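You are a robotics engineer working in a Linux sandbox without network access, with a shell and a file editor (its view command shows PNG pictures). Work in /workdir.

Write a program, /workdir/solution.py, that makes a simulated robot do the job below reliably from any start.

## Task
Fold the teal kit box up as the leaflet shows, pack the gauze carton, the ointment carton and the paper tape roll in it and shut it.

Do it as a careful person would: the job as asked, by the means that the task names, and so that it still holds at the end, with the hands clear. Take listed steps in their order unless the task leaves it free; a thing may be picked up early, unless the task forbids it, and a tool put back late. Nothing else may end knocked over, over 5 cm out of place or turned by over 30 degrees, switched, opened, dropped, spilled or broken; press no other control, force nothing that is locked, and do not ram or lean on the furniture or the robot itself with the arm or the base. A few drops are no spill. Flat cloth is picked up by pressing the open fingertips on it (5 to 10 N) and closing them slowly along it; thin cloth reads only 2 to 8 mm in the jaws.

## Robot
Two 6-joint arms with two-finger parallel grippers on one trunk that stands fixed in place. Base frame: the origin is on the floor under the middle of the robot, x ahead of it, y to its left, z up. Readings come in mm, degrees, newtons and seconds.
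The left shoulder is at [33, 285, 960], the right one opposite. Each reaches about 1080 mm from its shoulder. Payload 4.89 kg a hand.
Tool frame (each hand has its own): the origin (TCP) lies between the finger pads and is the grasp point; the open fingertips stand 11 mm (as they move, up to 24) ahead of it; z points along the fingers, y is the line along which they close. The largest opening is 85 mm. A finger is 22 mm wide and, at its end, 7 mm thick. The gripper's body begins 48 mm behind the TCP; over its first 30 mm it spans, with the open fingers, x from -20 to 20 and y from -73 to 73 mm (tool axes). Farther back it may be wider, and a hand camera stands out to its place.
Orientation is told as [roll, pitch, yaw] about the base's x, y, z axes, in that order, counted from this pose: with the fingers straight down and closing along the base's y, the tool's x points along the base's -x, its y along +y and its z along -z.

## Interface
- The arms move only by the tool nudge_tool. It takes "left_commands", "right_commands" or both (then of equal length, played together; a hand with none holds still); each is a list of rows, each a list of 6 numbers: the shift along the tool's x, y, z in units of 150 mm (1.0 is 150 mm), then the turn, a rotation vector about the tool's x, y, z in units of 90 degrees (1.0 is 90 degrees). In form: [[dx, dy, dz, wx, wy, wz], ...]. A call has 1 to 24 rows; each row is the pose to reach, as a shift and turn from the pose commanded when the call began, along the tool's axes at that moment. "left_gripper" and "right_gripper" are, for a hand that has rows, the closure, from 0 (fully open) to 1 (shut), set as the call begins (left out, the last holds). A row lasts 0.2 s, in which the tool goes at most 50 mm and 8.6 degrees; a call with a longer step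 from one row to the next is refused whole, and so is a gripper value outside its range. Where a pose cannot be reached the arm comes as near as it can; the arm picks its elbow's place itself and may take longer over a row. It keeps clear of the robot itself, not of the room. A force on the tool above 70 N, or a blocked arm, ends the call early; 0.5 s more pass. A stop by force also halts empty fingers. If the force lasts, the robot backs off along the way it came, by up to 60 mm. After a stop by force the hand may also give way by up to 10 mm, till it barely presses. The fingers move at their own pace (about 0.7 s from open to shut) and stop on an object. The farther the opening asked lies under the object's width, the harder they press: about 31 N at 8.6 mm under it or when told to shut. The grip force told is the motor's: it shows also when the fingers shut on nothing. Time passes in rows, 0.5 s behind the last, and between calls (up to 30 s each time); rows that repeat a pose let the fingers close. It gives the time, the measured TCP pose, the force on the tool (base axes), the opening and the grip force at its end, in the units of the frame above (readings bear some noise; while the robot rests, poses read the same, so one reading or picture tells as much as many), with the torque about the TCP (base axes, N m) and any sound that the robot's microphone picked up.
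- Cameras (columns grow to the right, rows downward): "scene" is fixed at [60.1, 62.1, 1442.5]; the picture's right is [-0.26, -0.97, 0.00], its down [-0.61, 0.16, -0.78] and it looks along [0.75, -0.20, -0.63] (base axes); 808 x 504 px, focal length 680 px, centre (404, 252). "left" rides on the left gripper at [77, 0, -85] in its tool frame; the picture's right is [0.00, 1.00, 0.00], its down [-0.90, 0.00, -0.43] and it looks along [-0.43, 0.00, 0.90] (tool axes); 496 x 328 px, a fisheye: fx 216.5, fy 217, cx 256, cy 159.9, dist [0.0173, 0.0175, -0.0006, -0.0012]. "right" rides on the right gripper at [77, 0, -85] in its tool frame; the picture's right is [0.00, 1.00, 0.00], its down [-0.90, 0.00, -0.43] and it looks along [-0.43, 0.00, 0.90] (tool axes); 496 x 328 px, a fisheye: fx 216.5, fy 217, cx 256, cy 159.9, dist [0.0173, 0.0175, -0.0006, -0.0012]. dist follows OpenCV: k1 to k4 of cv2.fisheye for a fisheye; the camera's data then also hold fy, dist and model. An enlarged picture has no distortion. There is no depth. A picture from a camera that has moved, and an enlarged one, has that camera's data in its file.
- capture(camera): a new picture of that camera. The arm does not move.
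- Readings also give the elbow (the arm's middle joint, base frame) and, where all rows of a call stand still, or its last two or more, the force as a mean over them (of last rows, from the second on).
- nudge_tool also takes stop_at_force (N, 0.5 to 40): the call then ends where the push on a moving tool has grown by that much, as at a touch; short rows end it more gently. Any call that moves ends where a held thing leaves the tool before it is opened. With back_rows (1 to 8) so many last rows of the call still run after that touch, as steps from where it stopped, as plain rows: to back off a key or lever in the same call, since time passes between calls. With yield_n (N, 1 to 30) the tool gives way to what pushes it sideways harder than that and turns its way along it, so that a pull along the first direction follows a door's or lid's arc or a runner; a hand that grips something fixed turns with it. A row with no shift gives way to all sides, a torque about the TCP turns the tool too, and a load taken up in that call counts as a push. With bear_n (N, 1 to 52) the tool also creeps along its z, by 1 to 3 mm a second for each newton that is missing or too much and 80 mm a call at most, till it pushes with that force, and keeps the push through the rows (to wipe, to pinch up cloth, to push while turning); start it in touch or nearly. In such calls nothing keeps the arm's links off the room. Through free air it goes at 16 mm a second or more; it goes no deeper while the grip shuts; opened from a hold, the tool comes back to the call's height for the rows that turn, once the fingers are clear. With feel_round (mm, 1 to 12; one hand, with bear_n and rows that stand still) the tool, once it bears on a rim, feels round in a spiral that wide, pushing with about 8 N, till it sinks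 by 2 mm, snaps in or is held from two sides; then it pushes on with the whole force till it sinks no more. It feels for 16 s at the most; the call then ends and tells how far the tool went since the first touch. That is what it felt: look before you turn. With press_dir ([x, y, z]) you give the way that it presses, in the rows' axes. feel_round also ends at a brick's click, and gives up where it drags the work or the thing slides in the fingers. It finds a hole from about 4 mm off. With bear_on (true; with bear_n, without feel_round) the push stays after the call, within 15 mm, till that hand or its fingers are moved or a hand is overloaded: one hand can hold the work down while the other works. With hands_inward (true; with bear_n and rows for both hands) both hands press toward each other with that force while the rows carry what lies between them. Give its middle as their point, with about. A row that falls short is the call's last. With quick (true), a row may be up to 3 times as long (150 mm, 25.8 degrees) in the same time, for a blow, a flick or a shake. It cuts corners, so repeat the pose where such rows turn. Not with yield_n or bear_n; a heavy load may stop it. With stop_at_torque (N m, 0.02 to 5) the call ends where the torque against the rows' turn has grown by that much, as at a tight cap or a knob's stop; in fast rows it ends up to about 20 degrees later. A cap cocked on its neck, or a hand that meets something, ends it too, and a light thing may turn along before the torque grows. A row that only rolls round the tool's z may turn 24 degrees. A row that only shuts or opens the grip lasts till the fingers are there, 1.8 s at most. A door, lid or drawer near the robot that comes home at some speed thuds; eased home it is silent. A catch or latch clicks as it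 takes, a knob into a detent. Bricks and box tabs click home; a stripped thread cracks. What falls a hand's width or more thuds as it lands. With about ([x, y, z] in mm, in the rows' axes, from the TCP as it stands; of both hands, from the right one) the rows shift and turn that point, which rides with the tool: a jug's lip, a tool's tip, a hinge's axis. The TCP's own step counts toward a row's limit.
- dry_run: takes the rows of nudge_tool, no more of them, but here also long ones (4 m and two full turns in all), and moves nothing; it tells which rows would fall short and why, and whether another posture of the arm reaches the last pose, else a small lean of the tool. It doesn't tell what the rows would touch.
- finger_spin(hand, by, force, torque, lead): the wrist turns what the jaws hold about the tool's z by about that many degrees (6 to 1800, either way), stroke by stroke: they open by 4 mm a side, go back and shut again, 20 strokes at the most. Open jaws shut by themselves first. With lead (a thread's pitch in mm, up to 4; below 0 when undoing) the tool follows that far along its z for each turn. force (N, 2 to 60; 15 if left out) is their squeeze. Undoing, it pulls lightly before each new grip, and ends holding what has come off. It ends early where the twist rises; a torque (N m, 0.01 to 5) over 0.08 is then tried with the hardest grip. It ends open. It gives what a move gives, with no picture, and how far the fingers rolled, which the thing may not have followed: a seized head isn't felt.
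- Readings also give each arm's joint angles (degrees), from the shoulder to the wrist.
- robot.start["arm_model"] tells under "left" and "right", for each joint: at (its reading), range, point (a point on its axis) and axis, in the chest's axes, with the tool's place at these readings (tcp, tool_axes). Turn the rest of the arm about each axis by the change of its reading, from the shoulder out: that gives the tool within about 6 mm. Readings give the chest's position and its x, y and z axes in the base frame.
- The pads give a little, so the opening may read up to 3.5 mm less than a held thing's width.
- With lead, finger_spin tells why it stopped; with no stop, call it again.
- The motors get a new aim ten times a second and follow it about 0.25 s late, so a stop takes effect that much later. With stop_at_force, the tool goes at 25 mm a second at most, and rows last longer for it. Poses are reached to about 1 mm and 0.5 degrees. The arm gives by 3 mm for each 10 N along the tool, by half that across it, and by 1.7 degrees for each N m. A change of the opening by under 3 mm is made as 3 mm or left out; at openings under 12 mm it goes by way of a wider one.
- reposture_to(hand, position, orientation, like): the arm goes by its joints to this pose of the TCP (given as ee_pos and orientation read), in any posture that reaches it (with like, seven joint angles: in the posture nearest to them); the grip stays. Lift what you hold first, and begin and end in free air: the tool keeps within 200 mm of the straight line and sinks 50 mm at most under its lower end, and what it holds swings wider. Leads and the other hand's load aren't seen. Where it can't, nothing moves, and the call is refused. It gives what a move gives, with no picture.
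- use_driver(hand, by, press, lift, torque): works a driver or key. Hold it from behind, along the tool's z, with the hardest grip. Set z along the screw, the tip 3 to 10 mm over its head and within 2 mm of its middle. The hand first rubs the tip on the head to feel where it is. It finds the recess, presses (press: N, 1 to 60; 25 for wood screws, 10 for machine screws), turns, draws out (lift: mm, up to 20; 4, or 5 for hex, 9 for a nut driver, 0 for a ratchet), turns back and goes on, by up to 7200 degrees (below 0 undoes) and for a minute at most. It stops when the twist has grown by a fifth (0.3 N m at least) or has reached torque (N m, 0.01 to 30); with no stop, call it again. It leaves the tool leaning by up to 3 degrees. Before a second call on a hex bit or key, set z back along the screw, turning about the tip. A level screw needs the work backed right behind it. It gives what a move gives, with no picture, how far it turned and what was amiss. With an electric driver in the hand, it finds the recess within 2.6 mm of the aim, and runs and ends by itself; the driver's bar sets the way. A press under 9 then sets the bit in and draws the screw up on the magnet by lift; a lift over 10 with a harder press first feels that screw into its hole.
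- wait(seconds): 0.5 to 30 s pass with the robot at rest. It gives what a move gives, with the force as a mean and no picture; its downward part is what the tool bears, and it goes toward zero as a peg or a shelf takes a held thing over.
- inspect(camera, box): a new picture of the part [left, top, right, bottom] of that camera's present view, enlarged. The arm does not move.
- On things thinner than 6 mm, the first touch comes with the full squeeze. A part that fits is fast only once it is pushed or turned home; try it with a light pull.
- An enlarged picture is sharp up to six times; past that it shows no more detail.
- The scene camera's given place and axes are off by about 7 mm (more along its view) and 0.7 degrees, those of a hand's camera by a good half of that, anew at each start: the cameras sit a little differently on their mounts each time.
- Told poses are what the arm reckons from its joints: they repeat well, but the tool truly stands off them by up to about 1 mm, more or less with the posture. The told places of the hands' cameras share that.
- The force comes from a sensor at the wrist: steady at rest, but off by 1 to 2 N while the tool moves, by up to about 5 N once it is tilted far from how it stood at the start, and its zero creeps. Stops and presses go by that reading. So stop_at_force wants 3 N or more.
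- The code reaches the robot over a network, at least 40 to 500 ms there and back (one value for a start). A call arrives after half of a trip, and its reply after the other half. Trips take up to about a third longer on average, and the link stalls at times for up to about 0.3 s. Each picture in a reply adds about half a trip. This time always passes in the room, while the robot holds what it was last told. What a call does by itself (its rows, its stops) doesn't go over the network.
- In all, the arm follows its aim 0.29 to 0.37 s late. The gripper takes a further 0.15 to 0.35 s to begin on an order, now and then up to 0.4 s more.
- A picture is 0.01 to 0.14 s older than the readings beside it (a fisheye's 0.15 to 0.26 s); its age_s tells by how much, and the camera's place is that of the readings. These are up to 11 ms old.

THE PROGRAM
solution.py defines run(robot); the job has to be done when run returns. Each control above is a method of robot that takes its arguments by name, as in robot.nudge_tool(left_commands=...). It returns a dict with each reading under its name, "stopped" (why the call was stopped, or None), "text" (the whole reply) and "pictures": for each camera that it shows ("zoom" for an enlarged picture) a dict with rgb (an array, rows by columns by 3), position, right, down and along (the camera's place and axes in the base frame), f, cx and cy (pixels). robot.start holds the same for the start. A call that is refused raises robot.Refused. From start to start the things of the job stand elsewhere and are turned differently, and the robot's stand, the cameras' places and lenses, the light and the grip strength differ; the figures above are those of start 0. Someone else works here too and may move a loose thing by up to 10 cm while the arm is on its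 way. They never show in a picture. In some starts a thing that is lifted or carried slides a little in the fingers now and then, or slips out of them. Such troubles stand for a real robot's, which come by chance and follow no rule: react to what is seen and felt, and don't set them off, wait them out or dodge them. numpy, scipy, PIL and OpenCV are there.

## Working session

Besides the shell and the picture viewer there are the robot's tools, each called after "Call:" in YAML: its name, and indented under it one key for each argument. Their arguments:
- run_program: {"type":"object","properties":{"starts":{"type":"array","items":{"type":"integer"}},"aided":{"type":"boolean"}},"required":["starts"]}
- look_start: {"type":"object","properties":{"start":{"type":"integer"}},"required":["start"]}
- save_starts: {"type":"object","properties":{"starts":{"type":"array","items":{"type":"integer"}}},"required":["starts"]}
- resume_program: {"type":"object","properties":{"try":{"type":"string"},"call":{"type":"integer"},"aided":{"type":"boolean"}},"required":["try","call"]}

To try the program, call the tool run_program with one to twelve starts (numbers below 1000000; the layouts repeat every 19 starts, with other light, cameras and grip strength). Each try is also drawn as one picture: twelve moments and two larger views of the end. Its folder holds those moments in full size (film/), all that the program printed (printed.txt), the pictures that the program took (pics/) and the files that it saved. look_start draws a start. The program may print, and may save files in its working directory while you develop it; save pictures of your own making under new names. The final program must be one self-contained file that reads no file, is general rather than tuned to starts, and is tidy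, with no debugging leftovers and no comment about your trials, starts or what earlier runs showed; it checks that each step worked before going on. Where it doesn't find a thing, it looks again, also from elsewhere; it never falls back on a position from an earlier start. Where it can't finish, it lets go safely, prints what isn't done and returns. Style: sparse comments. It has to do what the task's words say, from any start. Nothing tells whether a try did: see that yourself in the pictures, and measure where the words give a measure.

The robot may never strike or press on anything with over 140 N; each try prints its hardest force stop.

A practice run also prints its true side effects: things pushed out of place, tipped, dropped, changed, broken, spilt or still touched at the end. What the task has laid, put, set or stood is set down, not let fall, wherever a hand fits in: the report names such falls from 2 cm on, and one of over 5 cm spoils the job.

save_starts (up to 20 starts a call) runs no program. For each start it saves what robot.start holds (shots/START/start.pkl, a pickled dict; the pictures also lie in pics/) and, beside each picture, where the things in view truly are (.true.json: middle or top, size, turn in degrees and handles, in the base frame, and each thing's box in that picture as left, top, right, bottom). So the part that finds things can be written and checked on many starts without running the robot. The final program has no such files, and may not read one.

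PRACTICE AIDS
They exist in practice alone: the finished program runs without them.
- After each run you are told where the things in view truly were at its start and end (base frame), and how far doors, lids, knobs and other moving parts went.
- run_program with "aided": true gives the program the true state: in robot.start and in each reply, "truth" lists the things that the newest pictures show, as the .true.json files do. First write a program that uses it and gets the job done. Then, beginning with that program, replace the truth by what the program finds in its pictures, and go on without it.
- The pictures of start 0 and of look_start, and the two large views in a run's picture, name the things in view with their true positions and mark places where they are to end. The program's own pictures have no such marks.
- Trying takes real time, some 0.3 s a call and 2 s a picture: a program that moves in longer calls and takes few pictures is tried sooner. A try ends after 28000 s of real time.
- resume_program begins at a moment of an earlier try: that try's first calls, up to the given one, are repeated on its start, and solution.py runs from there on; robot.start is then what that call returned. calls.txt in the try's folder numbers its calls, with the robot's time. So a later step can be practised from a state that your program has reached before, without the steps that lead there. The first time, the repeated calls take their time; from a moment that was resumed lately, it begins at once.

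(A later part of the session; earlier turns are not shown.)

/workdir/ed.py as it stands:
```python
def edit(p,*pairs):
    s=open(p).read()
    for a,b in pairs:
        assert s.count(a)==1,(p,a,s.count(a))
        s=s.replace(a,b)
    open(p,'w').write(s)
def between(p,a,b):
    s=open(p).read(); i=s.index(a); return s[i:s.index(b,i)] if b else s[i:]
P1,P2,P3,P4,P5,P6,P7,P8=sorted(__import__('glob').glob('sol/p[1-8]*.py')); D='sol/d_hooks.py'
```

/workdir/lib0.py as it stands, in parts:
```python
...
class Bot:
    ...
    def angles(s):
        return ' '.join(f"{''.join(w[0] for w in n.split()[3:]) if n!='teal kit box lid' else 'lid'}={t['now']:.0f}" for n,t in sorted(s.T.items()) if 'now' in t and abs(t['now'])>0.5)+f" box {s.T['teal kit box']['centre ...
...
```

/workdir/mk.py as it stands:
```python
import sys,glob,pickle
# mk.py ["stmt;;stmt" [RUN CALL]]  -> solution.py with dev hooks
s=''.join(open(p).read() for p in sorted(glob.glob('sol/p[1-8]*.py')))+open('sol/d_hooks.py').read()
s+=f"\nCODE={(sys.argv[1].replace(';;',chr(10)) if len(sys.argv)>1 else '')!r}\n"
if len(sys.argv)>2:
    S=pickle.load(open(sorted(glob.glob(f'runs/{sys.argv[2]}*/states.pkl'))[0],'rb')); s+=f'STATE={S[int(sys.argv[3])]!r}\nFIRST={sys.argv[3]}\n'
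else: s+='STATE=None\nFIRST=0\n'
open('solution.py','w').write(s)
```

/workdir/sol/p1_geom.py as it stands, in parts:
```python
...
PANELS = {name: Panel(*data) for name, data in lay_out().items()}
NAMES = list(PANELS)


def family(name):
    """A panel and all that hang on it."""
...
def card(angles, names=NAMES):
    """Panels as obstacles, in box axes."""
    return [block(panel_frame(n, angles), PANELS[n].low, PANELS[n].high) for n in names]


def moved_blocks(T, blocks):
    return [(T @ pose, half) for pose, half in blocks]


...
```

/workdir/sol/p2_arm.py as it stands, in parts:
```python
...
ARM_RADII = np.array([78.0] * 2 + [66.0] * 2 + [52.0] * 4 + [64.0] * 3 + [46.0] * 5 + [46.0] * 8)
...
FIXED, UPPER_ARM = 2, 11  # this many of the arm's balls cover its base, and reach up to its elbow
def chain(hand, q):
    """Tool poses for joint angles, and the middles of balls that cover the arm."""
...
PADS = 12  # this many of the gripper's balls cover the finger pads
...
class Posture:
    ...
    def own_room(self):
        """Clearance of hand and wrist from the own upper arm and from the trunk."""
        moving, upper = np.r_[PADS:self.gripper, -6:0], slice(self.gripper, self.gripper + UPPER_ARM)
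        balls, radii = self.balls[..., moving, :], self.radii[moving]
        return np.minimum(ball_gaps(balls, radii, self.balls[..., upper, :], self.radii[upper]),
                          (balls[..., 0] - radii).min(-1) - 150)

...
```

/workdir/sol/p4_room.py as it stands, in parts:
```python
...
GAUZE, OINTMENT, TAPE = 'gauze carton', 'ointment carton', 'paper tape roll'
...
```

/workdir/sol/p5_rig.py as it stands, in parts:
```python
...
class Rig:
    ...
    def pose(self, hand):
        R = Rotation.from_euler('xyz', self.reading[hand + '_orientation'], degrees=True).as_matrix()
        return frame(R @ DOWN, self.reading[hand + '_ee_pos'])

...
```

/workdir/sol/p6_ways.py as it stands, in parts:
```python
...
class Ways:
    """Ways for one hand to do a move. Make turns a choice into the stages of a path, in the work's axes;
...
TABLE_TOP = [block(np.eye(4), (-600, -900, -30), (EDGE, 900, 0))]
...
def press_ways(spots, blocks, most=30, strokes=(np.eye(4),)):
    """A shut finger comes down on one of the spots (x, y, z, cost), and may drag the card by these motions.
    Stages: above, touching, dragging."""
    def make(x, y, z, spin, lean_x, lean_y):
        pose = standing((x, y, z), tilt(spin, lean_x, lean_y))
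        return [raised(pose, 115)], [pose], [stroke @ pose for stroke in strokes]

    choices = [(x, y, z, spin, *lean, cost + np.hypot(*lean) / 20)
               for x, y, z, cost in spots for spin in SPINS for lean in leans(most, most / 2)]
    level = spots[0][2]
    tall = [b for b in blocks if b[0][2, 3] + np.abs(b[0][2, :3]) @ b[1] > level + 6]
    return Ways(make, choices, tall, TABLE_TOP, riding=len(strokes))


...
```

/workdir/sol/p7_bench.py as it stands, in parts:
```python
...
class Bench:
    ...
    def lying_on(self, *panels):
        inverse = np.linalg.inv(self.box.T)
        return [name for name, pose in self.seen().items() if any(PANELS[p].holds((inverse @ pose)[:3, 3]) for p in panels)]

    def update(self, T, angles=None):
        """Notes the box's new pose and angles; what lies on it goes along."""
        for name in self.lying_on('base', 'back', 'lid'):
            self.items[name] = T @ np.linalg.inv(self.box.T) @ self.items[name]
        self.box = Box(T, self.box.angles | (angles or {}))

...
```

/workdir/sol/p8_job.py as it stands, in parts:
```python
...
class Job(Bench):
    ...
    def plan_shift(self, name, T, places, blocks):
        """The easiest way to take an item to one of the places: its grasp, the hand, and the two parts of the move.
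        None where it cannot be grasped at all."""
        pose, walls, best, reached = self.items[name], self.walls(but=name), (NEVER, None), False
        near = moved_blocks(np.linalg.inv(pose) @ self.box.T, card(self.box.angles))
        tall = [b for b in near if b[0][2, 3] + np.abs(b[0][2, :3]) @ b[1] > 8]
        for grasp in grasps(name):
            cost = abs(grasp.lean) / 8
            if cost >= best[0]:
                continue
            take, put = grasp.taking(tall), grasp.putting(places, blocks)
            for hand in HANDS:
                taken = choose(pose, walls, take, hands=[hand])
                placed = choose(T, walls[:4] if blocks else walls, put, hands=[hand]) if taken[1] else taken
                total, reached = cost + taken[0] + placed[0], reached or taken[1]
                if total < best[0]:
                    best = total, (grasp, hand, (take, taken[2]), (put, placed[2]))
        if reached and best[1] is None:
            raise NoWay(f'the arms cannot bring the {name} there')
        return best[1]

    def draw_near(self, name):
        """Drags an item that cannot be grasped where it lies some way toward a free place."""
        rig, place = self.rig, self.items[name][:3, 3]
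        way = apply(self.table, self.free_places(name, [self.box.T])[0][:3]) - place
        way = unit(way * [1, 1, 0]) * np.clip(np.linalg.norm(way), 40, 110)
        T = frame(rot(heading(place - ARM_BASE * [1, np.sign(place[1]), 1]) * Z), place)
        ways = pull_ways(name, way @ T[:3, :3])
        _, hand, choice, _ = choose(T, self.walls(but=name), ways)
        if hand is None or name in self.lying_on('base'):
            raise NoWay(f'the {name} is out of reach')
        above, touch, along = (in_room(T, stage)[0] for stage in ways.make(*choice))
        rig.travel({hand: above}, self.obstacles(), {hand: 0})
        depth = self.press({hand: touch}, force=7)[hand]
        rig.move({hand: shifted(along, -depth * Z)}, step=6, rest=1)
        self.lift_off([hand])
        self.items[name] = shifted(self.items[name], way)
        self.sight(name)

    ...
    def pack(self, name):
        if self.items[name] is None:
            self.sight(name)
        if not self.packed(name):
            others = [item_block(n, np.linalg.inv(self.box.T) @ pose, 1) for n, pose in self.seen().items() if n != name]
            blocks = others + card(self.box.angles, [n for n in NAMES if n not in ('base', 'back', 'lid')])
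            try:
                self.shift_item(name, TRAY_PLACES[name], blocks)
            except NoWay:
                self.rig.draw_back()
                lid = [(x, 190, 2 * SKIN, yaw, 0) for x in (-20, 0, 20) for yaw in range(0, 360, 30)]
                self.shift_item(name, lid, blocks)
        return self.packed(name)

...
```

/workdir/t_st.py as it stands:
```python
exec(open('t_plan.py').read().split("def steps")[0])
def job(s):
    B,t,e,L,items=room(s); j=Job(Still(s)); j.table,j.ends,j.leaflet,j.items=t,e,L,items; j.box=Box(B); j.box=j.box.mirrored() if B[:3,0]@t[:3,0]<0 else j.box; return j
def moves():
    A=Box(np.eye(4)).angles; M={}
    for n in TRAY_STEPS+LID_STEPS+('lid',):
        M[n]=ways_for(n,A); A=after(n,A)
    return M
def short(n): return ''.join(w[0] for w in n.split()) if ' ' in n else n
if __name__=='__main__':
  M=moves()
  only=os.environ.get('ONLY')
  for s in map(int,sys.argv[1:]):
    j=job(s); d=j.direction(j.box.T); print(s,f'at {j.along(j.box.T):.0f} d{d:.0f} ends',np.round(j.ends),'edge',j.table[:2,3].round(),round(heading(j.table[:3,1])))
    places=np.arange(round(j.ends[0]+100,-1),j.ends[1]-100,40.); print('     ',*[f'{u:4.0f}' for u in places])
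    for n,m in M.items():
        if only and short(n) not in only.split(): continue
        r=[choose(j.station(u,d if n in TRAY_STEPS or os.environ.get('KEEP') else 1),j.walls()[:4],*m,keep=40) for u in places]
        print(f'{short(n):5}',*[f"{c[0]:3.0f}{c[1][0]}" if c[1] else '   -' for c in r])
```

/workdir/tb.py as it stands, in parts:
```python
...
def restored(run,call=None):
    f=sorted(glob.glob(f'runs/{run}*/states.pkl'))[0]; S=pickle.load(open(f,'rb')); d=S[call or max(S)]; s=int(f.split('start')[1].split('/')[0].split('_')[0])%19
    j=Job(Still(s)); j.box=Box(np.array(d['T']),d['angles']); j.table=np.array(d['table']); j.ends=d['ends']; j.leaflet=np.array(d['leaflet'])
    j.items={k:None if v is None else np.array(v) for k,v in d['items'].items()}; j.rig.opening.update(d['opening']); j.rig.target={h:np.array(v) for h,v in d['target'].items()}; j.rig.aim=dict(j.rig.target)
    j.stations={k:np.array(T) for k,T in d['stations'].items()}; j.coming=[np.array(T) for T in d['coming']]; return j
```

```bash
cd /workdir && export OMP_NUM_THREADS=1 && cat > t_x.py <<'E'
from tb import *
for q in ([-46.7,51.7,152.6,173.1,26,-124.],[-45.3,52.9,152.4,176.8,25.2,-120.9],[-46.4,51.8,152.6,173.8,25.9,-123.5],[-45.3,37.4,154.2,163.1,25.2,-120.9]):
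    T,B=chain('right',np.array(q))
    G=np.linalg.norm(B[:UPPER_ARM,None]-B[-9:],axis=-1)-ARM_RADII[:UPPER_ARM,None]-ARM_RADII[-9:]
    print(G.min(0).round(),G.argmin(0),B[-8].round(),B[-7].round())
j=restored('053_start36',391); print({k:round(v) for k,v in j.box.angles.items()},j.items[GAUZE][:3,3])
E
python t_x.py; grep -h "REACH" runs/04[7-9]*/log.txt runs/05*/log.txt | cut -c1-200 | head
```

```text
[ 78.  50.  59.  69. 125. 164. 175. 188. 198.] [1 0 0 4 4 0 0 3 3] [ 171. -552.  866.] [ 218. -508.  866.]
[ 79.  49.  57.  71. 125. 165. 177. 191. 201.] [1 0 0 4 4 0 0 3 3] [ 173. -549.  862.] [ 220. -503.  862.]
[ 78.  50.  58.  69. 125. 165. 175. 189. 198.] [1 0 0 4 4 0 0 3 3] [ 171. -551.  866.] [ 218. -507.  866.]
[ 69.  61.  69.  59. 117. 171. 170. 172. 180.] [1 1 1 4 4 4 3 3 3] [ 179. -554.  914.] [ 225. -509.  914.]
{'front': 89, 'top': 83, 'inner': 97, 'back': 7, 'lid': -1, 'flap': 63, 'near side': 90, 'near front ear': 90, 'near back ear': 92, 'near wing': 97, 'far side': 90, 'far front ear': 90, 'far back ear': 92, 'far wing': 102} [ 721.5 -307.4  741.8]
  REACH 232 right hand : row 7 (row 7: the arm would meet the robot's body; short by 6.0 mm and 0.0 degrees) gap 94 -19,-20 own 267 69
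  REACH 233 right hand : row 2 (row 2: the arm would meet the robot's body; short by 6.0 mm and 0.0 degrees) gap 93 -19,-20 own 267 68
  REACH 234 right hand : row 20 (row 20: the arm would meet the robot's body; short by 3.0 mm and 0.0 degrees) gap 90 -19,-19 own 267 65
  REACH 235 right hand : row 1 (row 1: the arm would meet the robot's body; short by 6.0 mm and 0.0 degrees) gap 90 -19,-19 own 267 64
```

```bash
cd /workdir && export OMP_NUM_THREADS=1 && cat > /tmp/e1.py <<'E'
import sys; sys.path.insert(0,'/workdir')
from ed import *
edit(P2,('np.r_[PADS:self.gripper, -6:0]','np.r_[PADS:self.gripper, -8:0]'))
edit(P8,('''        near = moved_blocks(np.linalg.inv(pose) @ self.box.T, card(self.box.angles))
        tall = [b for b in near if b[0][2, 3] + np.abs(b[0][2, :3]) @ b[1] > 8]
''','''        tall = higher_than(8, moved_blocks(np.linalg.inv(pose) @ self.box.T, card(self.box.angles, WALLS)))
'''),
("card(self.box.angles, [n for n in NAMES if n not in ('base', 'back', 'lid')])","card(self.box.angles, WALLS)"),
("name in self.lying_on('base'):\n            raise NoWay","name in self.lying_on(*FLOORS):\n            raise NoWay"))
edit(P7,("self.lying_on('base', 'back', 'lid')","self.lying_on(*FLOORS)"))
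edit(P6,('''    level = spots[0][2]
    tall = [b for b in blocks if b[0][2, 3] + np.abs(b[0][2, :3]) @ b[1] > level + 6]
    return Ways(make, choices, tall, TABLE_TOP''','''    return Ways(make, choices, higher_than(spots[0][2] + 6, blocks), TABLE_TOP'''))
edit(P1,('''NAMES = list(PANELS)
''','''NAMES = list(PANELS)
FLOORS = ('base', 'back', 'lid')  # the panels that lie flat while the box is open
WALLS = [name for name in NAMES if name not in FLOORS]
'''),('''def moved_blocks(''','''def higher_than(level, blocks):
    return [(pose, half) for pose, half in blocks if pose[2, 3] + np.abs(pose[2, :3]) @ half > level]


def moved_blocks('''))
E
python /tmp/e1.py; grep -n "WALLS\|FLOORS" sol/p*.py | cut -c1-140; cat t_dry.py
```

```text
sol/p1_geom.py:145:FLOORS = ('base', 'back', 'lid')  # the panels that lie flat while the box is open
sol/p1_geom.py:146:WALLS = [name for name in NAMES if name not in FLOORS]
sol/p7_bench.py:74:        for name in self.lying_on(*FLOORS):
sol/p8_job.py:324:        tall = higher_than(8, moved_blocks(np.linalg.inv(pose) @ self.box.T, card(self.box.angles, WALLS)))
sol/p8_job.py:348:        if hand is None or name in self.lying_on(*FLOORS):
sol/p8_job.py:439:            blocks = others + card(self.box.angles, WALLS)
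exec(open('t_st.py').read().rsplit("if __name__",1)[0])
import traceback
class Ghost:
    Refused=KeyError
    def __init__(s,n): s.start=pickle.load(open(f'shots/{n}/start.pkl','rb')); s.d={k:v for k,v in s.start.items() if k!='pictures'}; s.d['text']=''; s.job=None; s.n=0; s.rows=0; s.reset()
    def reset(s): s.least={}
    def wait(s,seconds): return s.d
    def nudge_tool(s,**k):
        s.n+=1; d=dict(s.d); d['stopped']=None; d['text']=''; arms={}; j=s.job
        for h in HANDS:
            P=j.rig.pose(h); rows=np.array(k[h+'_commands']); Q=np.array([P@frame(rot(r[3:]*90),r[:3]*150) for r in rows]); s.rows+=len(rows)/2
            if h+'_gripper' in k: d[h+'_grip_width']=85*(1-k[h+'_gripper'])
            d[h+'_ee_pos']=Q[-1][:3,3]; d[h+'_orientation']=Rotation.from_matrix(Q[-1][:3,:3]@DOWN).as_euler('xyz',degrees=True)
            a=arms[h]=Posture(h,Q,d[h+'_grip_width'],j.rig.load[h]); W=j.walls(); q=joints(h,Q)
            for n,v in (('leaf',a.room(W[3:4])),('wall',a.room(W[:3])),('own',a.own_room()),('q',np.minimum(q-JOINT_LOW,JOINT_HIGH-q))): s.least[n]=min(s.least.get(n,999),v.min())
        s.least['arms']=min(s.least.get('arms',999),ball_gaps(arms['left'].balls,arms['left'].shy_radii,arms['right'].balls,arms['right'].shy_radii).min())
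        s.d=d; return d
class Dry(Job):
    def __init__(s,n):
        g=Ghost(n); super().__init__(g); g.job=s; j=job(n); s.table,s.ends,s.leaflet,s.items,s.box=j.table,j.ends,j.leaflet,j.items,j.box
        s.rig.look=lambda *a:None; s.rig.squeeze=lambda h:10; s.log=[]
    def survey(s):
        for h in HANDS: s.rig.grip(h,0)
        k=0
        for h in HANDS: s.park([OTHER[h]]); k+=len(s.look_round(h,apply(s.box.T,55*Y),(400,400,400,260)))
        s.park(HANDS); s.log.append(f'views{k}')
    def locate(s,*a,**k): pass
    def sight(s,*a): pass
    def press(s,poses,force=15):
        s.rig.move({h:shifted(p,-5*Z) for h,p in poses.items()}); s.rig.heard+='click'*(force==18)*2; return dict.fromkeys(poses,5.)
    def note_trouble(s,e): s.log.append('TROUBLE '+str(e)[:40]+' '+'/'.join(f.name for f in traceback.extract_tb(e.__traceback__)[-3:]))
    def plan(s,*a,**k):
        P=Job.plan(s,*a,**k); s.log.append(P[0][0][0]) if V else 0; return P
    def shift_item(s,n,P,*a):
        Job.shift_item(s,n,P,*a); s.log.append('moved '+n[0]) if not a else 0
V=os.environ.get('V')
if __name__=='__main__':
  for n in map(int,sys.argv[1:]):
    j=Dry(n); g=j.rig.robot; t0=time.process_time(); out=[]
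    steps=[('prep',j.prepare)]+[(short(m),j.fold_panel,m) for m in STEPS[:-1]]+[(m[0].upper(),j.put_in,m) for m in SIZES]+[('close',j.close),('go',j.let_go)]
    for name,f,*a in steps:
        g.reset(); j.log=[]
        try:
            f(*a)
            if os.environ.get('BP') and name!='go': j.log.append(f'bp{len(j.better_pictures(apply(j.box.T,40*Y)))}')
        except Failed as e: out.append(f'{name} FAILED {e} {j.log[:2]}'); break
        low={k:round(v) for k,v in g.least.items() if v<{'leaf':6,'wall':10,'own':5,'q':0,'arms':3}[k]}
        if low or j.log: out.append(f"{name}:{' '.join(j.log)}{low or ''}")
    print(n,f'calls {g.n} rows {g.rows:.0f} cpu {time.process_time()-t0:.0f}',[round(j.along(T)) for T in list(j.stations.values())[::-1]][::2],'; '.join(out),flush=True)
```

```bash
cd /workdir && export OMP_NUM_THREADS=1 && python mk.py && (nohup python t_dry.py 0 1 2 3 4 5 6 7 8 9 > /tmp/dryA.txt 2>&1 &) ; (nohup python t_dry.py 10 11 12 13 14 15 16 17 18 > /tmp/dryB.txt 2>&1 &) ; sleep 1; echo started
```

```text
started
```

Call:
run_program:
  starts: [58,42,43,44,45,47]
  aided: true

```text
start 58: the program ran to its end; ended at 1209 s after 575 calls; force stops 0; side effects: none; picture: runs/059_start58/film.png
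truly, at the start (base frame, mm): teal kit box middle [726.0, -142.0, 741.0], turned 52.0 degrees; gauze carton middle [911.0, -460.0, 751.0], turned 143.0 degrees; teal kit box inside top [725.0, -141.0, 743.0], turned 52.0 degrees; ointment carton middle [1048.0, -430.0, 750.0], turned -166.0 degrees; paper tape roll middle [417.0, 70.0, 749.0], turned 71.0 degrees; teal kit box right lid wing middle [639.0, 61.0, 741.0], turned to 0.0 degrees (shut 90.0, open 0.0); teal kit box lid middle [576.0, -23.0, 741.0], turned to 0.0 degrees (shut 90.0, open 0.0); teal kit box lid flap middle [507.0, 32.0, 741.0], turned to 0.0 degrees (shut 90.0, open 0.0); teal kit box right back ear middle [721.0, 9.0, 741.0], turned to 0.0 degrees (shut 90.0, open 0.0); teal kit box back wall middle [649.0, -81.0, 741.0], turned to -0.0 degrees (shut 90.0, open 0.0); teal kit box left lid wing middle [509.0, -104.0, 741.0], turned to 0.0 degrees (shut 90.0, open 0.0); teal kit box right side middle [798.0, -51.0, 741.0], turned to 0.0 degrees (shut 90.0, open 0.0); teal kit box left front ear middle [733.0, -294.0, 741.0], turned to -0.0 degrees (shut 90.0, open 0.0); teal kit box left side middle [655.0, -232.0, 741.0], turned to 0.0 degrees (shut 90.0, open 0.0); teal kit box left back ear middle [578.0, -172.0, 741.0], turned to 0.0 degrees (shut 90.0, open 0.0); leaflet middle [952.0, 31.0, 873.0], turned -45.0 degrees
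truly, at the end (base frame, mm): teal kit box middle [607.0, -85.0, 741.0], turned -139.0 degrees; gauze carton middle [617.0, -53.0, 754.0], turned -138.0 degrees; teal kit box inside top [608.0, -87.0, 743.0], turned -139.0 degrees; ointment carton middle [643.0, -113.0, 753.0], turned -139.0 degrees; paper tape roll middle [573.0, -104.0, 752.0], turned -98.0 degrees
truly, parts that move: teal kit box right lid wing turns from 90 (shut) to 0 (open) degrees: 0 at the start, 0 to 161.6 on the way, 96.5 at the end; teal kit box lid turns from 90 (shut) to 0 (open) degrees: 0 at the start, -2.6 to 91.8 on the way, 91.8 at the end; teal kit box lid flap turns from 90 (shut) to 0 (open) degrees: 0 at the start, 0 to 109.9 on the way, 87.7 at the end; teal kit box right back ear turns from 90 (shut) to 0 (open) degrees: 0 at the start, -30.2 to 155.1 on the way, 90.2 at the end; teal kit box back wall turns from 90 (shut) to 0 (open) degrees: -0 at the start, -0.3 to 90.6 on the way, 87.4 at the end; teal kit box left lid wing turns from 90 (shut) to 0 (open) degrees: 0 at the start, 0 to 167.4 on the way, 100.1 at the end; teal kit box right side turns from 90 (shut) to 0 (open) degrees: 0 at the start, 0 to 147.2 on the way, 89.4 at the end; teal kit box left front ear turns from 90 (shut) to 0 (open) degrees: -0 at the start, -42.6 to 159.6 on the way, 89.6 at the end
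The box is folded, packed and shut.

start 42: the program ran to its end; ended at 1727 s after 803 calls; force stops 0; side effects: none; picture: runs/059_start42/film.png
truly, at the start (base frame, mm): teal kit box middle [702.0, -165.0, 741.0], turned -154.0 degrees; gauze carton middle [1035.0, -276.0, 751.0], turned -159.0 degrees; teal kit box inside top [703.0, -167.0, 743.0], turned -154.0 degrees; ointment carton middle [947.0, -488.0, 750.0], turned -118.0 degrees; paper tape roll middle [535.0, 17.0, 749.0], turned -116.0 degrees; teal kit box inner wall middle [635.0, -28.0, 741.0], turned to -0.0 degrees (shut 90.0, open 0.0); teal kit box wall top middle [647.0, -52.0, 741.0], turned to -0.0 degrees (shut 90.0, open 0.0); teal kit box front wall middle [659.0, -77.0, 741.0], turned to -0.0 degrees (shut 90.0, open 0.0); teal kit box left front ear middle [762.0, -25.0, 741.0], turned to -0.0 degrees (shut 90.0, open 0.0); teal kit box right front ear middle [554.0, -126.0, 741.0], turned to -0.0 degrees (shut 90.0, open 0.0); teal kit box right back ear middle [641.0, -304.0, 741.0], turned to 0.0 degrees (shut 90.0, open 0.0); teal kit box left side middle [806.0, -115.0, 741.0], turned to 0.0 degrees (shut 90.0, open 0.0); teal kit box right lid wing middle [693.0, -386.0, 741.0], turned to 0.0 degrees (shut 90.0, open 0.0); leaflet middle [961.0, 16.0, 873.0], turned -45.0 degrees; teal kit box right side middle [598.0, -216.0, 741.0], turned to 0.0 degrees (shut 90.0, open 0.0); teal kit box back wall middle [745.0, -254.0, 741.0], turned to -0.0 degrees (shut 90.0, open 0.0)
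truly, at the end (base frame, mm): teal kit box middle [559.0, -38.0, 741.0], turned -139.0 degrees; gauze carton middle [569.0, -3.0, 754.0], turned -139.0 degrees; teal kit box inside top [560.0, -39.0, 743.0], turned -139.0 degrees; ointment carton middle [596.0, -70.0, 753.0], turned -139.0 degrees; paper tape roll middle [530.0, -51.0, 752.0], turned 105.0 degrees
truly, parts that move: teal kit box inner wall turns from 90 (shut) to 0 (open) degrees: -0 at the start, -0 to 109.1 on the way, 96.7 at the end; teal kit box wall top turns from 90 (shut) to 0 (open) degrees: -0 at the start, -0 to 97 on the way, 82.4 at the end; teal kit box front wall turns from 90 (shut) to 0 (open) degrees: -0 at the start, -0 to 90.7 on the way, 89.4 at the end; teal kit box left front ear turns from 90 (shut) to 0 (open) degrees: -0 at the start, -17.7 to 152.6 on the way, 89.6 at the end; teal kit box right front ear turns from 90 (shut) to 0 (open) degrees: -0 at the start, -41 to 154.6 on the way, 89.6 at the end; teal kit box right back ear turns from 90 (shut) to 0 (open) degrees: 0 at the start, -41 to 155.3 on the way, 90.2 at the end; teal kit box left side turns from 90 (shut) to 0 (open) degrees: 0 at the start, 0 to 142.4 on the way, 89.2 at the end; teal kit box right lid wing turns from 90 (shut) to 0 (open) degrees: 0 at the start, -0.3 to 159.5 on the way, 95.3 at the end
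The box is folded, packed and shut.

start 43: the program ran to its end; ended at 3694 s after 1361 calls; force stops 0; side effects: none; picture: runs/059_start43/film.png
truly, at the start (base frame, mm): teal kit box middle [658.0, -115.0, 741.0], turned -145.0 degrees; gauze carton middle [851.0, -414.0, 751.0], turned 4.0 degrees; teal kit box inside top [659.0, -116.0, 743.0], turned -145.0 degrees; ointment carton middle [1011.0, -366.0, 750.0], turned -116.0 degrees; paper tape roll middle [417.0, 71.0, 749.0], turned -15.0 degrees; teal kit box left front ear middle [695.0, 34.0, 741.0], turned to -0.0 degrees (shut 90.0, open 0.0); teal kit box inner wall middle [570.0, 10.0, 741.0], turned to 0.0 degrees (shut 90.0, open 0.0); teal kit box wall top middle [586.0, -12.0, 741.0], turned to -0.0 degrees (shut 90.0, open 0.0); teal kit box front wall middle [601.0, -34.0, 741.0], turned to -0.0 degrees (shut 90.0, open 0.0); teal kit box left side middle [752.0, -48.0, 741.0], turned to 0.0 degrees (shut 90.0, open 0.0); leaflet middle [931.0, -32.0, 873.0], turned -46.0 degrees; teal kit box right back ear middle [619.0, -261.0, 741.0], turned to 0.0 degrees (shut 90.0, open 0.0); teal kit box right lid wing middle [683.0, -334.0, 741.0], turned to 0.0 degrees (shut 90.0, open 0.0); teal kit box right front ear middle [506.0, -99.0, 741.0], turned to -0.0 degrees (shut 90.0, open 0.0); teal kit box left back ear middle [808.0, -128.0, 741.0], turned to 0.0 degrees (shut 90.0, open 0.0); teal kit box right side middle [563.0, -181.0, 741.0], turned to 0.0 degrees (shut 90.0, open 0.0)
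truly, at the end (base frame, mm): teal kit box middle [583.0, -135.0, 741.0], turned -140.0 degrees; teal kit box inside top [584.0, -136.0, 743.0], turned -140.0 degrees
truly, parts that move: teal kit box left front ear turns from 90 (shut) to 0 (open) degrees: -0 at the start, -44.2 to 153.6 on the way, 89.6 at the end; teal kit box inner wall turns from 90 (shut) to 0 (open) degrees: 0 at the start, 0 to 109.4 on the way, 95.6 at the end; teal kit box wall top turns from 90 (shut) to 0 (open) degrees: -0 at the start, -0 to 98.5 on the way, 83.5 at the end; teal kit box front wall turns from 90 (shut) to 0 (open) degrees: -0 at the start, -0 to 90.6 on the way, 89.4 at the end; teal kit box left side turns from 90 (shut) to 0 (open) degrees: 0 at the start, 0 to 150.6 on the way, 90.1 at the end; teal kit box right back ear turns from 90 (shut) to 0 (open) degrees: 0 at the start, -46.7 to 155.2 on the way, 89.6 at the end; teal kit box right lid wing turns from 90 (shut) to 0 (open) degrees: 0 at the start, 0 to 159.6 on the way, 95.3 at the end; teal kit box right front ear turns from 90 (shut) to 0 (open) degrees: -0 at the start, -46.8 to 155.6 on the way, 89.6 at the end
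The box is folded, packed and shut.

start 44: the program ran to its end; ended at 1392 s after 605 calls; force stops 0; side effects: none; picture: runs/059_start44/film.png
truly, at the start (base frame, mm): teal kit box middle [658.0, 308.0, 741.0], turned -110.0 degrees; gauze carton middle [1040.0, 215.0, 751.0], turned 32.0 degrees; teal kit box inside top [660.0, 307.0, 743.0], turned -110.0 degrees; ointment carton middle [1008.0, 353.0, 750.0], turned 58.0 degrees; paper tape roll middle [430.0, 224.0, 749.0], turned -3.0 degrees; teal kit box inner wall middle [515.0, 361.0, 741.0], turned to 0.0 degrees (shut 90.0, open 0.0); teal kit box wall top middle [541.0, 351.0, 741.0], turned to -0.0 degrees (shut 90.0, open 0.0); teal kit box front wall middle [566.0, 342.0, 741.0], turned to -0.0 degrees (shut 90.0, open 0.0); teal kit box right front ear middle [525.0, 234.0, 741.0], turned to -0.0 degrees (shut 90.0, open 0.0); teal kit box left front ear middle [605.0, 451.0, 741.0], turned to -0.0 degrees (shut 90.0, open 0.0); teal kit box right side middle [618.0, 199.0, 741.0], turned to 0.0 degrees (shut 90.0, open 0.0); teal kit box left side middle [699.0, 416.0, 741.0], turned to 0.0 degrees (shut 90.0, open 0.0); teal kit box right back ear middle [710.0, 165.0, 741.0], turned to 0.0 degrees (shut 90.0, open 0.0); teal kit box right lid wing middle [804.0, 141.0, 741.0], turned to 0.0 degrees (shut 90.0, open 0.0); leaflet middle [749.0, 594.0, 873.0], turned 1.0 degrees; teal kit box back wall middle [751.0, 273.0, 741.0], turned to -0.0 degrees (shut 90.0, open 0.0)
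truly, at the end (base frame, mm): teal kit box middle [567.0, 269.0, 741.0], turned -94.0 degrees; gauze carton middle [550.0, 300.0, 754.0], turned -3.0 degrees; teal kit box inside top [568.0, 269.0, 743.0], turned -94.0 degrees; ointment carton middle [612.0, 275.0, 753.0], turned 86.0 degrees; paper tape roll middle [555.0, 238.0, 752.0], turned 51.0 degrees; teal kit box wall top middle [496.0, 275.0, 790.0], turned to 83.9 degrees (shut 90.0, open 0.0); teal kit box lid flap middle [504.0, 274.0, 770.0], turned to 87.2 degrees (shut 90.0, open 0.0); teal kit box front wall middle [492.0, 275.0, 766.0], turned to 89.4 degrees (shut 90.0, open 0.0); teal kit box inner wall middle [500.0, 274.0, 767.0], turned to 95.2 degrees (shut 90.0, open 0.0); teal kit box left lid wing middle [577.0, 354.0, 772.0], turned to 94.9 degrees (shut 90.0, open 0.0); teal kit box lid middle [574.0, 268.0, 790.0], turned to 92.4 degrees (shut 90.0, open 0.0); teal kit box left side middle [574.0, 360.0, 766.0], turned to 90.7 degrees (shut 90.0, open 0.0)
truly, parts that move: teal kit box inner wall turns from 90 (shut) to 0 (open) degrees: 0 at the start, 0 to 108.9 on the way, 95.2 at the end; teal kit box wall top turns from 90 (shut) to 0 (open) degrees: -0 at the start, -0 to 98.6 on the way, 83.9 at the end; teal kit box front wall turns from 90 (shut) to 0 (open) degrees: -0 at the start, -0 to 90.7 on the way, 89.4 at the end; teal kit box right front ear turns from 90 (shut) to 0 (open) degrees: -0 at the start, -40.2 to 159.4 on the way, 89.6 at the end; teal kit box left front ear turns from 90 (shut) to 0 (open) degrees: -0 at the start, -59.5 to 157.2 on the way, 89.6 at the end; teal kit box right side turns from 90 (shut) to 0 (open) degrees: 0 at the start, 0 to 149.5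 on the way, 90.4 at the end; teal kit box left side turns from 90 (shut) to 0 (open) degrees: 0 at the start, -0.1 to 157.1 on the way, 90.7 at the end; teal kit box right back ear turns from 90 (shut) to 0 (open) degrees: 0 at the start, -40.1 to 154.8 on the way, 89.4 at the end
The box is folded, packed and shut.

start 45: the program ran to its end; ended at 535 s after 225 calls; force stops 0; side effects: none; picture: runs/059_start45/film.png
truly, at the start (base frame, mm): teal kit box middle [678.0, -135.0, 741.0], turned -134.0 degrees; gauze carton middle [1075.0, -367.0, 751.0], turned -148.0 degrees; teal kit box inside top [679.0, -136.0, 743.0], turned -134.0 degrees; ointment carton middle [970.0, -339.0, 750.0], turned 92.0 degrees; paper tape roll middle [483.0, 8.0, 749.0], turned -152.0 degrees; teal kit box right back ear middle [668.0, -286.0, 741.0], turned to 0.0 degrees (shut 90.0, open 0.0); teal kit box right lid wing middle [745.0, -346.0, 741.0], turned to 0.0 degrees (shut 90.0, open 0.0); teal kit box right side middle [598.0, -218.0, 741.0], turned to 0.0 degrees (shut 90.0, open 0.0); teal kit box left front ear middle [687.0, 17.0, 741.0], turned to -0.0 degrees (shut 90.0, open 0.0); teal kit box lid middle [816.0, -268.0, 741.0], turned to 0.0 degrees (shut 90.0, open 0.0); teal kit box back wall middle [749.0, -204.0, 741.0], turned to -0.0 degrees (shut 90.0, open 0.0); teal kit box inner wall middle [569.0, -29.0, 741.0], turned to 0.0 degrees (shut 90.0, open 0.0); teal kit box wall top middle [588.0, -48.0, 741.0], turned to -0.0 degrees (shut 90.0, open 0.0); teal kit box lid flap middle [879.0, -330.0, 741.0], turned to 0.0 degrees (shut 90.0, open 0.0); teal kit box front wall middle [608.0, -67.0, 741.0], turned to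 -0.0 degrees (shut 90.0, open 0.0); teal kit box right front ear middle [526.0, -149.0, 741.0], turned to -0.0 degrees (shut 90.0, open 0.0)
truly, at the end (base frame, mm): teal kit box middle [606.0, -267.0, 742.0], turned -135.0 degrees; gauze carton middle [1075.0, -367.0, 751.0], turned -148.0 degrees; teal kit box inside top [607.0, -268.0, 743.0], turned -135.0 degrees; ointment carton middle [970.0, -339.0, 750.0], turned 92.0 degrees; paper tape roll middle [483.0, 8.0, 749.0], turned -152.0 degrees; teal kit box right side middle [542.0, -332.0, 766.0], turned to 90.3 degrees (shut 90.0, open 0.0); teal kit box right front ear middle [512.0, -261.0, 765.0], turned to 89.0 degrees (shut 90.0, open 0.0); teal kit box right back ear middle [611.0, -363.0, 765.0], turned to 89.3 degrees (shut 90.0, open 0.0)
truly, parts that move: teal kit box right back ear turns from 90 (shut) to 0 (open) degrees: 0 at the start, -46.8 to 149.8 on the way, 89.3 at the end; teal kit box right lid wing turns from 90 (shut) to 0 (open) degrees: 0 at the start, 0 to 0 on the way, 0 at the end; teal kit box right side turns from 90 (shut) to 0 (open) degrees: 0 at the start, 0 to 151.2 on the way, 90.3 at the end; teal kit box left front ear turns from 90 (shut) to 0 (open) degrees: -0 at the start, -20.9 to 158.4 on the way, 94 at the end; teal kit box lid turns from 90 (shut) to 0 (open) degrees: 0 at the start, 0 to 0 on the way, -0 at the end; teal kit box back wall turns from 90 (shut) to 0 (open) degrees: -0 at the start, -0 to -0 on the way, -0 at the end; teal kit box inner wall turns from 90 (shut) to 0 (open) degrees: 0 at the start, 0 to 0 on the way, -0 at the end; teal kit box wall top turns from 90 (shut) to 0 (open) degrees: -0 at the start, -0 to -0 on the way, 0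 at the end
Stopped: the left hand did not get to its place. Not done: folding the front panel, folding the top panel, folding the inner panel, folding the back panel, folding the far wing panel, folding the near wing panel, folding the flap panel, packing the gauze carton, packing the ointment carton, packing the paper tape roll, shutting the box.

start 47: the program ran to its end; ended at 593 s after 218 calls; force stops 0; side effects: none; picture: runs/059_start47/film.png
truly, at the start (base frame, mm): teal kit box middle [627.0, -231.0, 741.0], turned -130.0 degrees; gauze carton middle [1020.0, -331.0, 751.0], turned -65.0 degrees; teal kit box inside top [628.0, -232.0, 743.0], turned -130.0 degrees; ointment carton middle [965.0, -560.0, 750.0], turned 39.0 degrees; paper tape roll middle [572.0, 0.0, 749.0], turned 17.0 degrees; teal kit box left front ear middle [625.0, -79.0, 741.0], turned to -0.0 degrees (shut 90.0, open 0.0); teal kit box inner wall middle [510.0, -133.0, 741.0], turned to 0.0 degrees (shut 90.0, open 0.0); teal kit box wall top middle [531.0, -151.0, 741.0], turned to -0.0 degrees (shut 90.0, open 0.0); teal kit box front wall middle [552.0, -168.0, 741.0], turned to -0.0 degrees (shut 90.0, open 0.0); teal kit box left side middle [702.0, -143.0, 741.0], turned to 0.0 degrees (shut 90.0, open 0.0); teal kit box right side middle [553.0, -320.0, 741.0], turned to 0.0 degrees (shut 90.0, open 0.0); teal kit box right front ear middle [476.0, -256.0, 741.0], turned to -0.0 degrees (shut 90.0, open 0.0); leaflet middle [869.0, -36.0, 873.0], turned -45.0 degrees; teal kit box right back ear middle [628.0, -383.0, 741.0], turned to 0.0 degrees (shut 90.0, open 0.0); teal kit box left back ear middle [776.0, -206.0, 741.0], turned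 to 0.0 degrees (shut 90.0, open 0.0); teal kit box back wall middle [702.0, -295.0, 741.0], turned to -0.0 degrees (shut 90.0, open 0.0)
truly, at the end (base frame, mm): teal kit box middle [616.0, -343.0, 742.0], turned -134.0 degrees; gauze carton middle [1020.0, -331.0, 751.0], turned -65.0 degrees; teal kit box inside top [617.0, -344.0, 743.0], turned -134.0 degrees; ointment carton middle [965.0, -560.0, 750.0], turned 39.0 degrees; paper tape roll middle [572.0, 0.0, 749.0], turned 17.0 degrees; teal kit box right front ear middle [523.0, -340.0, 765.0], turned to 93.7 degrees (shut 90.0, open 0.0); teal kit box right side middle [552.0, -408.0, 766.0], turned to 90.4 degrees (shut 90.0, open 0.0)
truly, parts that move: teal kit box left front ear turns from 90 (shut) to 0 (open) degrees: -0 at the start, -27.7 to 154.5 on the way, 92 at the end; teal kit box inner wall turns from 90 (shut) to 0 (open) degrees: 0 at the start, 0 to 0 on the way, 0 at the end; teal kit box wall top turns from 90 (shut) to 0 (open) degrees: -0 at the start, -0 to 0.6 on the way, 0.6 at the end; teal kit box front wall turns from 90 (shut) to 0 (open) degrees: -0 at the start, -0 to -0 on the way, 0 at the end; teal kit box left side turns from 90 (shut) to 0 (open) degrees: 0 at the start, 0 to 146 on the way, 87.2 at the end; teal kit box right side turns from 90 (shut) to 0 (open) degrees: 0 at the start, 0 to 151.2 on the way, 90.4 at the end; teal kit box right front ear turns from 90 (shut) to 0 (open) degrees: -0 at the start, -46.8 to 157.5 on the way, 93.7 at the end; teal kit box right back ear turns from 90 (shut) to 0 (open) degrees: 0 at the start, -46.8 to 156.3 on the way, 93.4 at the end
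Stopped: the left hand did not get to its place. Not done: folding the front panel, folding the top panel, folding the inner panel, folding the back panel, folding the far wing panel, folding the near wing panel, folding the flap panel, packing the gauze carton, packing the ointment carton, packing the paper tape roll, shutting the box.
```

```bash
cd /workdir && cat /tmp/dryA.txt /tmp/dryB.txt | cut -c1-260; python lg.py 059 1300
```

```text
0 calls 259 rows 2898 cpu 83 [-107, -107, -107, -107, -107, -107, -107] prep:views8
1 calls 301 rows 3373 cpu 74 [64, 64, 64, 64, 64, -112, -112] prep:views8 moved g; fs:{'wall': 6}; O:{'wall': 9}
2 calls 275 rows 3016 cpu 105 [-55, -55, -55, -55, -55, -231, -231] prep:views7 moved p
3 calls 295 rows 3359 cpu 68 [-121, -121, -121, -121, -121, -275, -275] prep:views8
4 calls 282 rows 3143 cpu 77 [-38, -38, -38, -38, -38, -236, -236] prep:views8 moved p; fs:{'wall': 6}
5 calls 303 rows 3356 cpu 81 [-89, -89, -89, 87, 87, -89, -89] prep:views8 moved g
6 calls 267 rows 2858 cpu 95 [-107, -107, -107, -107, -107, -129, -129] prep:views7 moved p; fw:{'wall': 2}
7 calls 308 rows 3403 cpu 77 [42, 42, 42, 42, 42, -90, -90] prep:views8 moved o moved p
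8 calls 277 rows 3117 cpu 87 [-197, -197, -197, -197, -197, -197, -197] prep:views8 moved g
9 calls 295 rows 3316 cpu 91 [-87, -87, -87, 45, 23, -263, -263] prep:views8; front:TROUBLE the arms cannot reach that approach/plan/plan; O:{'wall': 7}
10 calls 261 rows 2969 cpu 87 [-126, -126, -126, -126, -126, -126, -126] prep:views8
11 calls 271 rows 3027 cpu 99 [-68, -68, -68, -68, -68, -178, -178] prep:views8
12 calls 275 rows 3078 cpu 107 [-69, -69, -69, -69, -69, -333, -333] prep:views7; fs:{'wall': 7}; fw:{'wall': 6}
13 calls 269 rows 3034 cpu 86 [-61, -61, -61, -61, -61, -237, -237] prep:views8; fs:{'wall': 10}
14 calls 254 rows 2742 cpu 97 [-84, -84, -84, -84, -84, -106, -106] prep:views7; fw:{'wall': 3}
15 calls 271 rows 3122 cpu 83 [-74, -74, -74, -74, -74, -74, -74] prep:views8
16 calls 129 rows 1578 cpu 142 [-48, -48, -48, 40, 40, -268, -268] prep:views7 moved g; front:{'own': 2}; top FAILED no free way for the left and right hand ['TROUBLE no free way for the left and right hand fold/approach/travel', 'TROUBLE no free way for the l
17 calls 271 rows 2985 cpu 93 [-162, -162, -162, -162, -162, -162, -162] prep:views8
18 calls 307 rows 3450 cpu 93 [-136, -136, -136, -136, -136, -312, -114] prep:views8 moved p; fw:{'wall': 3}
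== 059_start42
plan_stations -37,-235 d 1.0 tape roll drag drag drag fside 160 85(84) nside 157 88(89) ffe 156 92(91) nfe 156 92(92) fbe 156 91(92) nbe 156 93(92) front 90 44(44) top 97 50(51) roll_over 22(30) 88(90) 83(76) click back 90 36(36) lay_lid_flat 3(3) carry fwing 172 4(5) lay_lid_flat nwing 169 5(5) lay_lid_flat flap 112 5(6) lay_lid_flat gauze draw_ngauze draw_ngauze draw_ngauze draw_ngauze draw_ngauze 
    TROUBLE 482 Failed the gauze carton could not be moved in persist pack shift_item
    gauze draw_ngauze draw_ngauze draw_ngauze draw_ngauze draw_ngauze draw_ngauze 
    TROUBLE 538 Failed the gauze carton could not be moved in persist pack shift_item
    gauze draw_ngauze draw_ngauze draw_ngauze draw_ngauze draw_ngauze draw_ngauze 
    TROUBLE 593 Failed the gauze carton could not be moved in persist pack shift_item
    gauze draw_ngauze draw_ngauze draw_ngauze draw_ngauze gauze 
    656 see -40,-228,0.9 err [ 0.3 -5.1] 1.0 0.64/370 sd0.3
    670 see1 -42,-230,0.4 err [ 0.7 -2.2] 0.6 0.67/917 sd0.4
    gauze ointment tape roll shut 88(88) push_in 93(92) let_go # 803 end {'front': 89, 'top': 82, 'inner': 97, 'back': 87, 'lid': 92, 'flap': 87, 'ns': 90, 'nfe': 90, 'nbe': 90, 'nw': 95, 'fs': 89, 'ffe': 90, 'fbe': 90, 'fw': 99}
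== 059_start43
plan_stations -85,91 d 1.0 gauze drag drag drag fside 160 90(89) nside 157 88(90) ffe 156 92(91) nfe 156 90(93) fbe 156 
    185 see -47,-82,0.4 err [-0.  -0.4] 0.5 0.67/568 sd0.2
    196 see1 -47,-81,0.5 err [-0.2 -0.7] 0.6 0.73/739 sd0.2
    202 see -47,-82,0.5 err [-0.  -0.3] 0.6 0.67/566 sd0.2
    213 see1 -47,-81,0.4 err [-0.3 -0.8] 0.5 0.73/746 sd0.2
    231 see -47,-81,0.5 err [-0.5  0.1] -0.4 0.66/531 sd0.2 fbe=93(91)
    242 see1 -47,-81,0.5 err [-0.9 -0.1] -0.4 0.73/757 sd0.2 fbe=94(91)
    nbe 156 90(92) drag 
    268 see -47,-81,0.5 err [0.4 0.2] -0.4 0.68/481 sd0.2
    282 see1 -47,-81,0.5 err [-0.5 -0.1] -0.4 0.81/1021 sd0.2
    287 see -47,-81,0.5 err [0.3 0.3] -0.4 0.67/485 sd0.2
    301 see1 -47,-82,0.5 err [-0.6  0.1] -0.4 0.79/1018 sd0.2
    311 see -48,19,0.7 err [-0.3 -0.3] -0.2 0.63/421 sd0.2
    327 see1 -47,19,0.7 err [-0.9 -0.7] -0.2 0.76/993 sd0.2
    drag 
    332 see -48,19,0.8 err [-0.2 -0.4] -0.1 0.65/423 sd0.2
    346 see1 -47,19,0.7 err [-1.4 -0.6] -0.2 0.75/986 sd0.2
    351 see -48,19,0.7 err [-0.3 -0.2] -0.2 0.65/429 sd0.2
    368 see1 -47,19,0.7 err [-0.7 -0.9] -0.2 0.75/1006 sd0.2
    378 see -47,92,0.5 err [-0.3 -0.2] 0.6 0.56/431 sd0.3
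    392 see1 -46,92,0.4 err [-0.9 -0.6] 0.5 0.70/805 sd0.2
    front 90 
    397 see -46,93,0.7 err [-0.1 -
== 059_start44
plan_stations -45,-133 d 1.0 tape roll drag drag drag drag fside 160 83(84) drag fside 168 94(94) nside 157 88(89) ffe 156 94(93) drag nfe 156 97(94) fbe 156 97(86) nbe 156 97(86) 97(86) front 90 97(86) 43(43) top 97 97(90) 51(51) roll_over 24(49) 89(90) click back 90 36(36) lay_lid_flat 4(4) carry fwing 172 7(6) lay_lid_flat carry nwing 169 7(6) lay_lid_flat flap 112 7(7) lay_lid_flat gauze ointment tape roll shut 89(88) push_in 94(92) let_go # 605 end {'front': 89, 'top': 84, 'inner': 95, 'back': 87, 'lid': 92, 'flap': 87, 'ns': 90, 'nfe': 90, 'nbe': 89, 'nw': 96, 'fs': 91, 'ffe': 90, 'fbe': 90, 'fw': 95}
== 059_start45
plan_stations -5,-71 d 1.0 drag drag fside 160 85(85) nside 157 89(90) ffe 156 96(94) nfe 156 91(89) drag fbe 156 94(94) nbe 156 90(89) front 90 
    REACH 201 left hand  : row 24 (row 24: the arm would meet the other arm; short by 7.0 mm and 6.0 degrees) gap 15 18,3 own 9 253
    TROUBLE 201 Failed the left hand did not get to its place in travel move _settled settle
    REACH 202 left hand  : row 1 (row 1: the arm would meet the other arm; short by 7.0 mm and 6.0 degrees) gap 15 18,3 own 10 253
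    TROUBLE 202 Failed the left hand did not get to its place in draw_back move _settled settle
    front 90 
    REACH 206 left hand  : row 1 (row 1: the arm would meet the other arm; short by 3.0 mm and 3.0 degrees) gap 15 18,3 own 10 253
    TROUBLE 206 Failed the left hand did not get to its place in travel move _settled settle
    REACH 207 left hand  : row 1 (row 1: the arm would meet the other arm; short by 8.0 mm and 7.0 degrees) gap 15 18,3 own 10 253
    front 90 
    REACH 211 left hand  : row 1 (row 1: the arm would meet the other arm; short by 3.0 mm and 3.0 degrees) gap 15 18,3 own 10 253
    TROUBLE 211 Failed the left hand did not get to its place in travel move _settled settle
    REACH 212 left hand  : row 1 (row 1: the arm would meet the other arm; short by 8.0 mm and 
== 059_start47
plan_stations -78,32,-254,-34 d 1.0 drag fside 160 86(87) nside 157 89(90) ffe 156 94(92) drag nfe 156 96(94) fbe 156 91(91) drag nbe 156 94(93) front 90 
    REACH 194 left hand  : row 22 (row 22: the arm would meet the other arm; short by 6.0 mm and 5.0 degrees) gap 21 18,3 own 32 256
    TROUBLE 194 Failed the left hand did not get to its place in travel move _settled settle
    REACH 195 left hand  : row 1 (row 1: the arm would meet the other arm; short by 7.0 mm and 6.0 degrees) gap 21 18,3 own 32 256
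    TROUBLE 195 Failed the left hand did not get to its place in draw_back move _settled settle
    front 90 
    REACH 199 left hand  : row 1 (row 1: the arm would meet the other arm; short by 3.0 mm and 3.0 degrees) gap 21 18,3 own 32 256
    TROUBLE 199 Failed the left hand did not get to its place in travel move _settled settle
    REACH 200 left hand  : row 1 (row 1: the arm would meet the other arm; short by 9.0 mm and 8.0 degrees) gap 21 18,3 own 32 256
    front 90 
    REACH 204 left hand  : row 1 (row 1: the arm would meet the other arm; short by 3.0 mm and 3.0 degrees) gap 21 18,3 own 32 256
    TROUBLE 204 Failed the left hand did not get to its place in travel move _settled settle
    REACH 205 left hand  : row 1 (row 1: the arm would meet the other arm; short by 9
== 059_start58
plan_stations 69,-85 d -1.0 gauze drag drag fside 160 87(87) nside 157 89(89) ffe 156 90(92) nfe 156 97(95) drag fbe 156 92(92) nbe 156 92(91) front 90 45(44) top 97 49(51) roll_over 29(50) 88(90) click carry back 90 36(36) lay_lid_flat 4(3) carry fwing 172 6(5) lay_lid_flat nwing 169 6(6) lay_lid_flat flap 112 7(6) lay_lid_flat gauze ointment tape roll shut 87(88) push_in 94(92) let_go # 575 end {'front': 89, 'top': 83, 'inner': 96, 'back': 87, 'lid': 92, 'flap': 88, 'ns': 89, 'nfe': 90, 'nbe': 90, 'nw': 96, 'fs': 90, 'ffe': 90, 'fbe': 92, 'fw': 100}
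```

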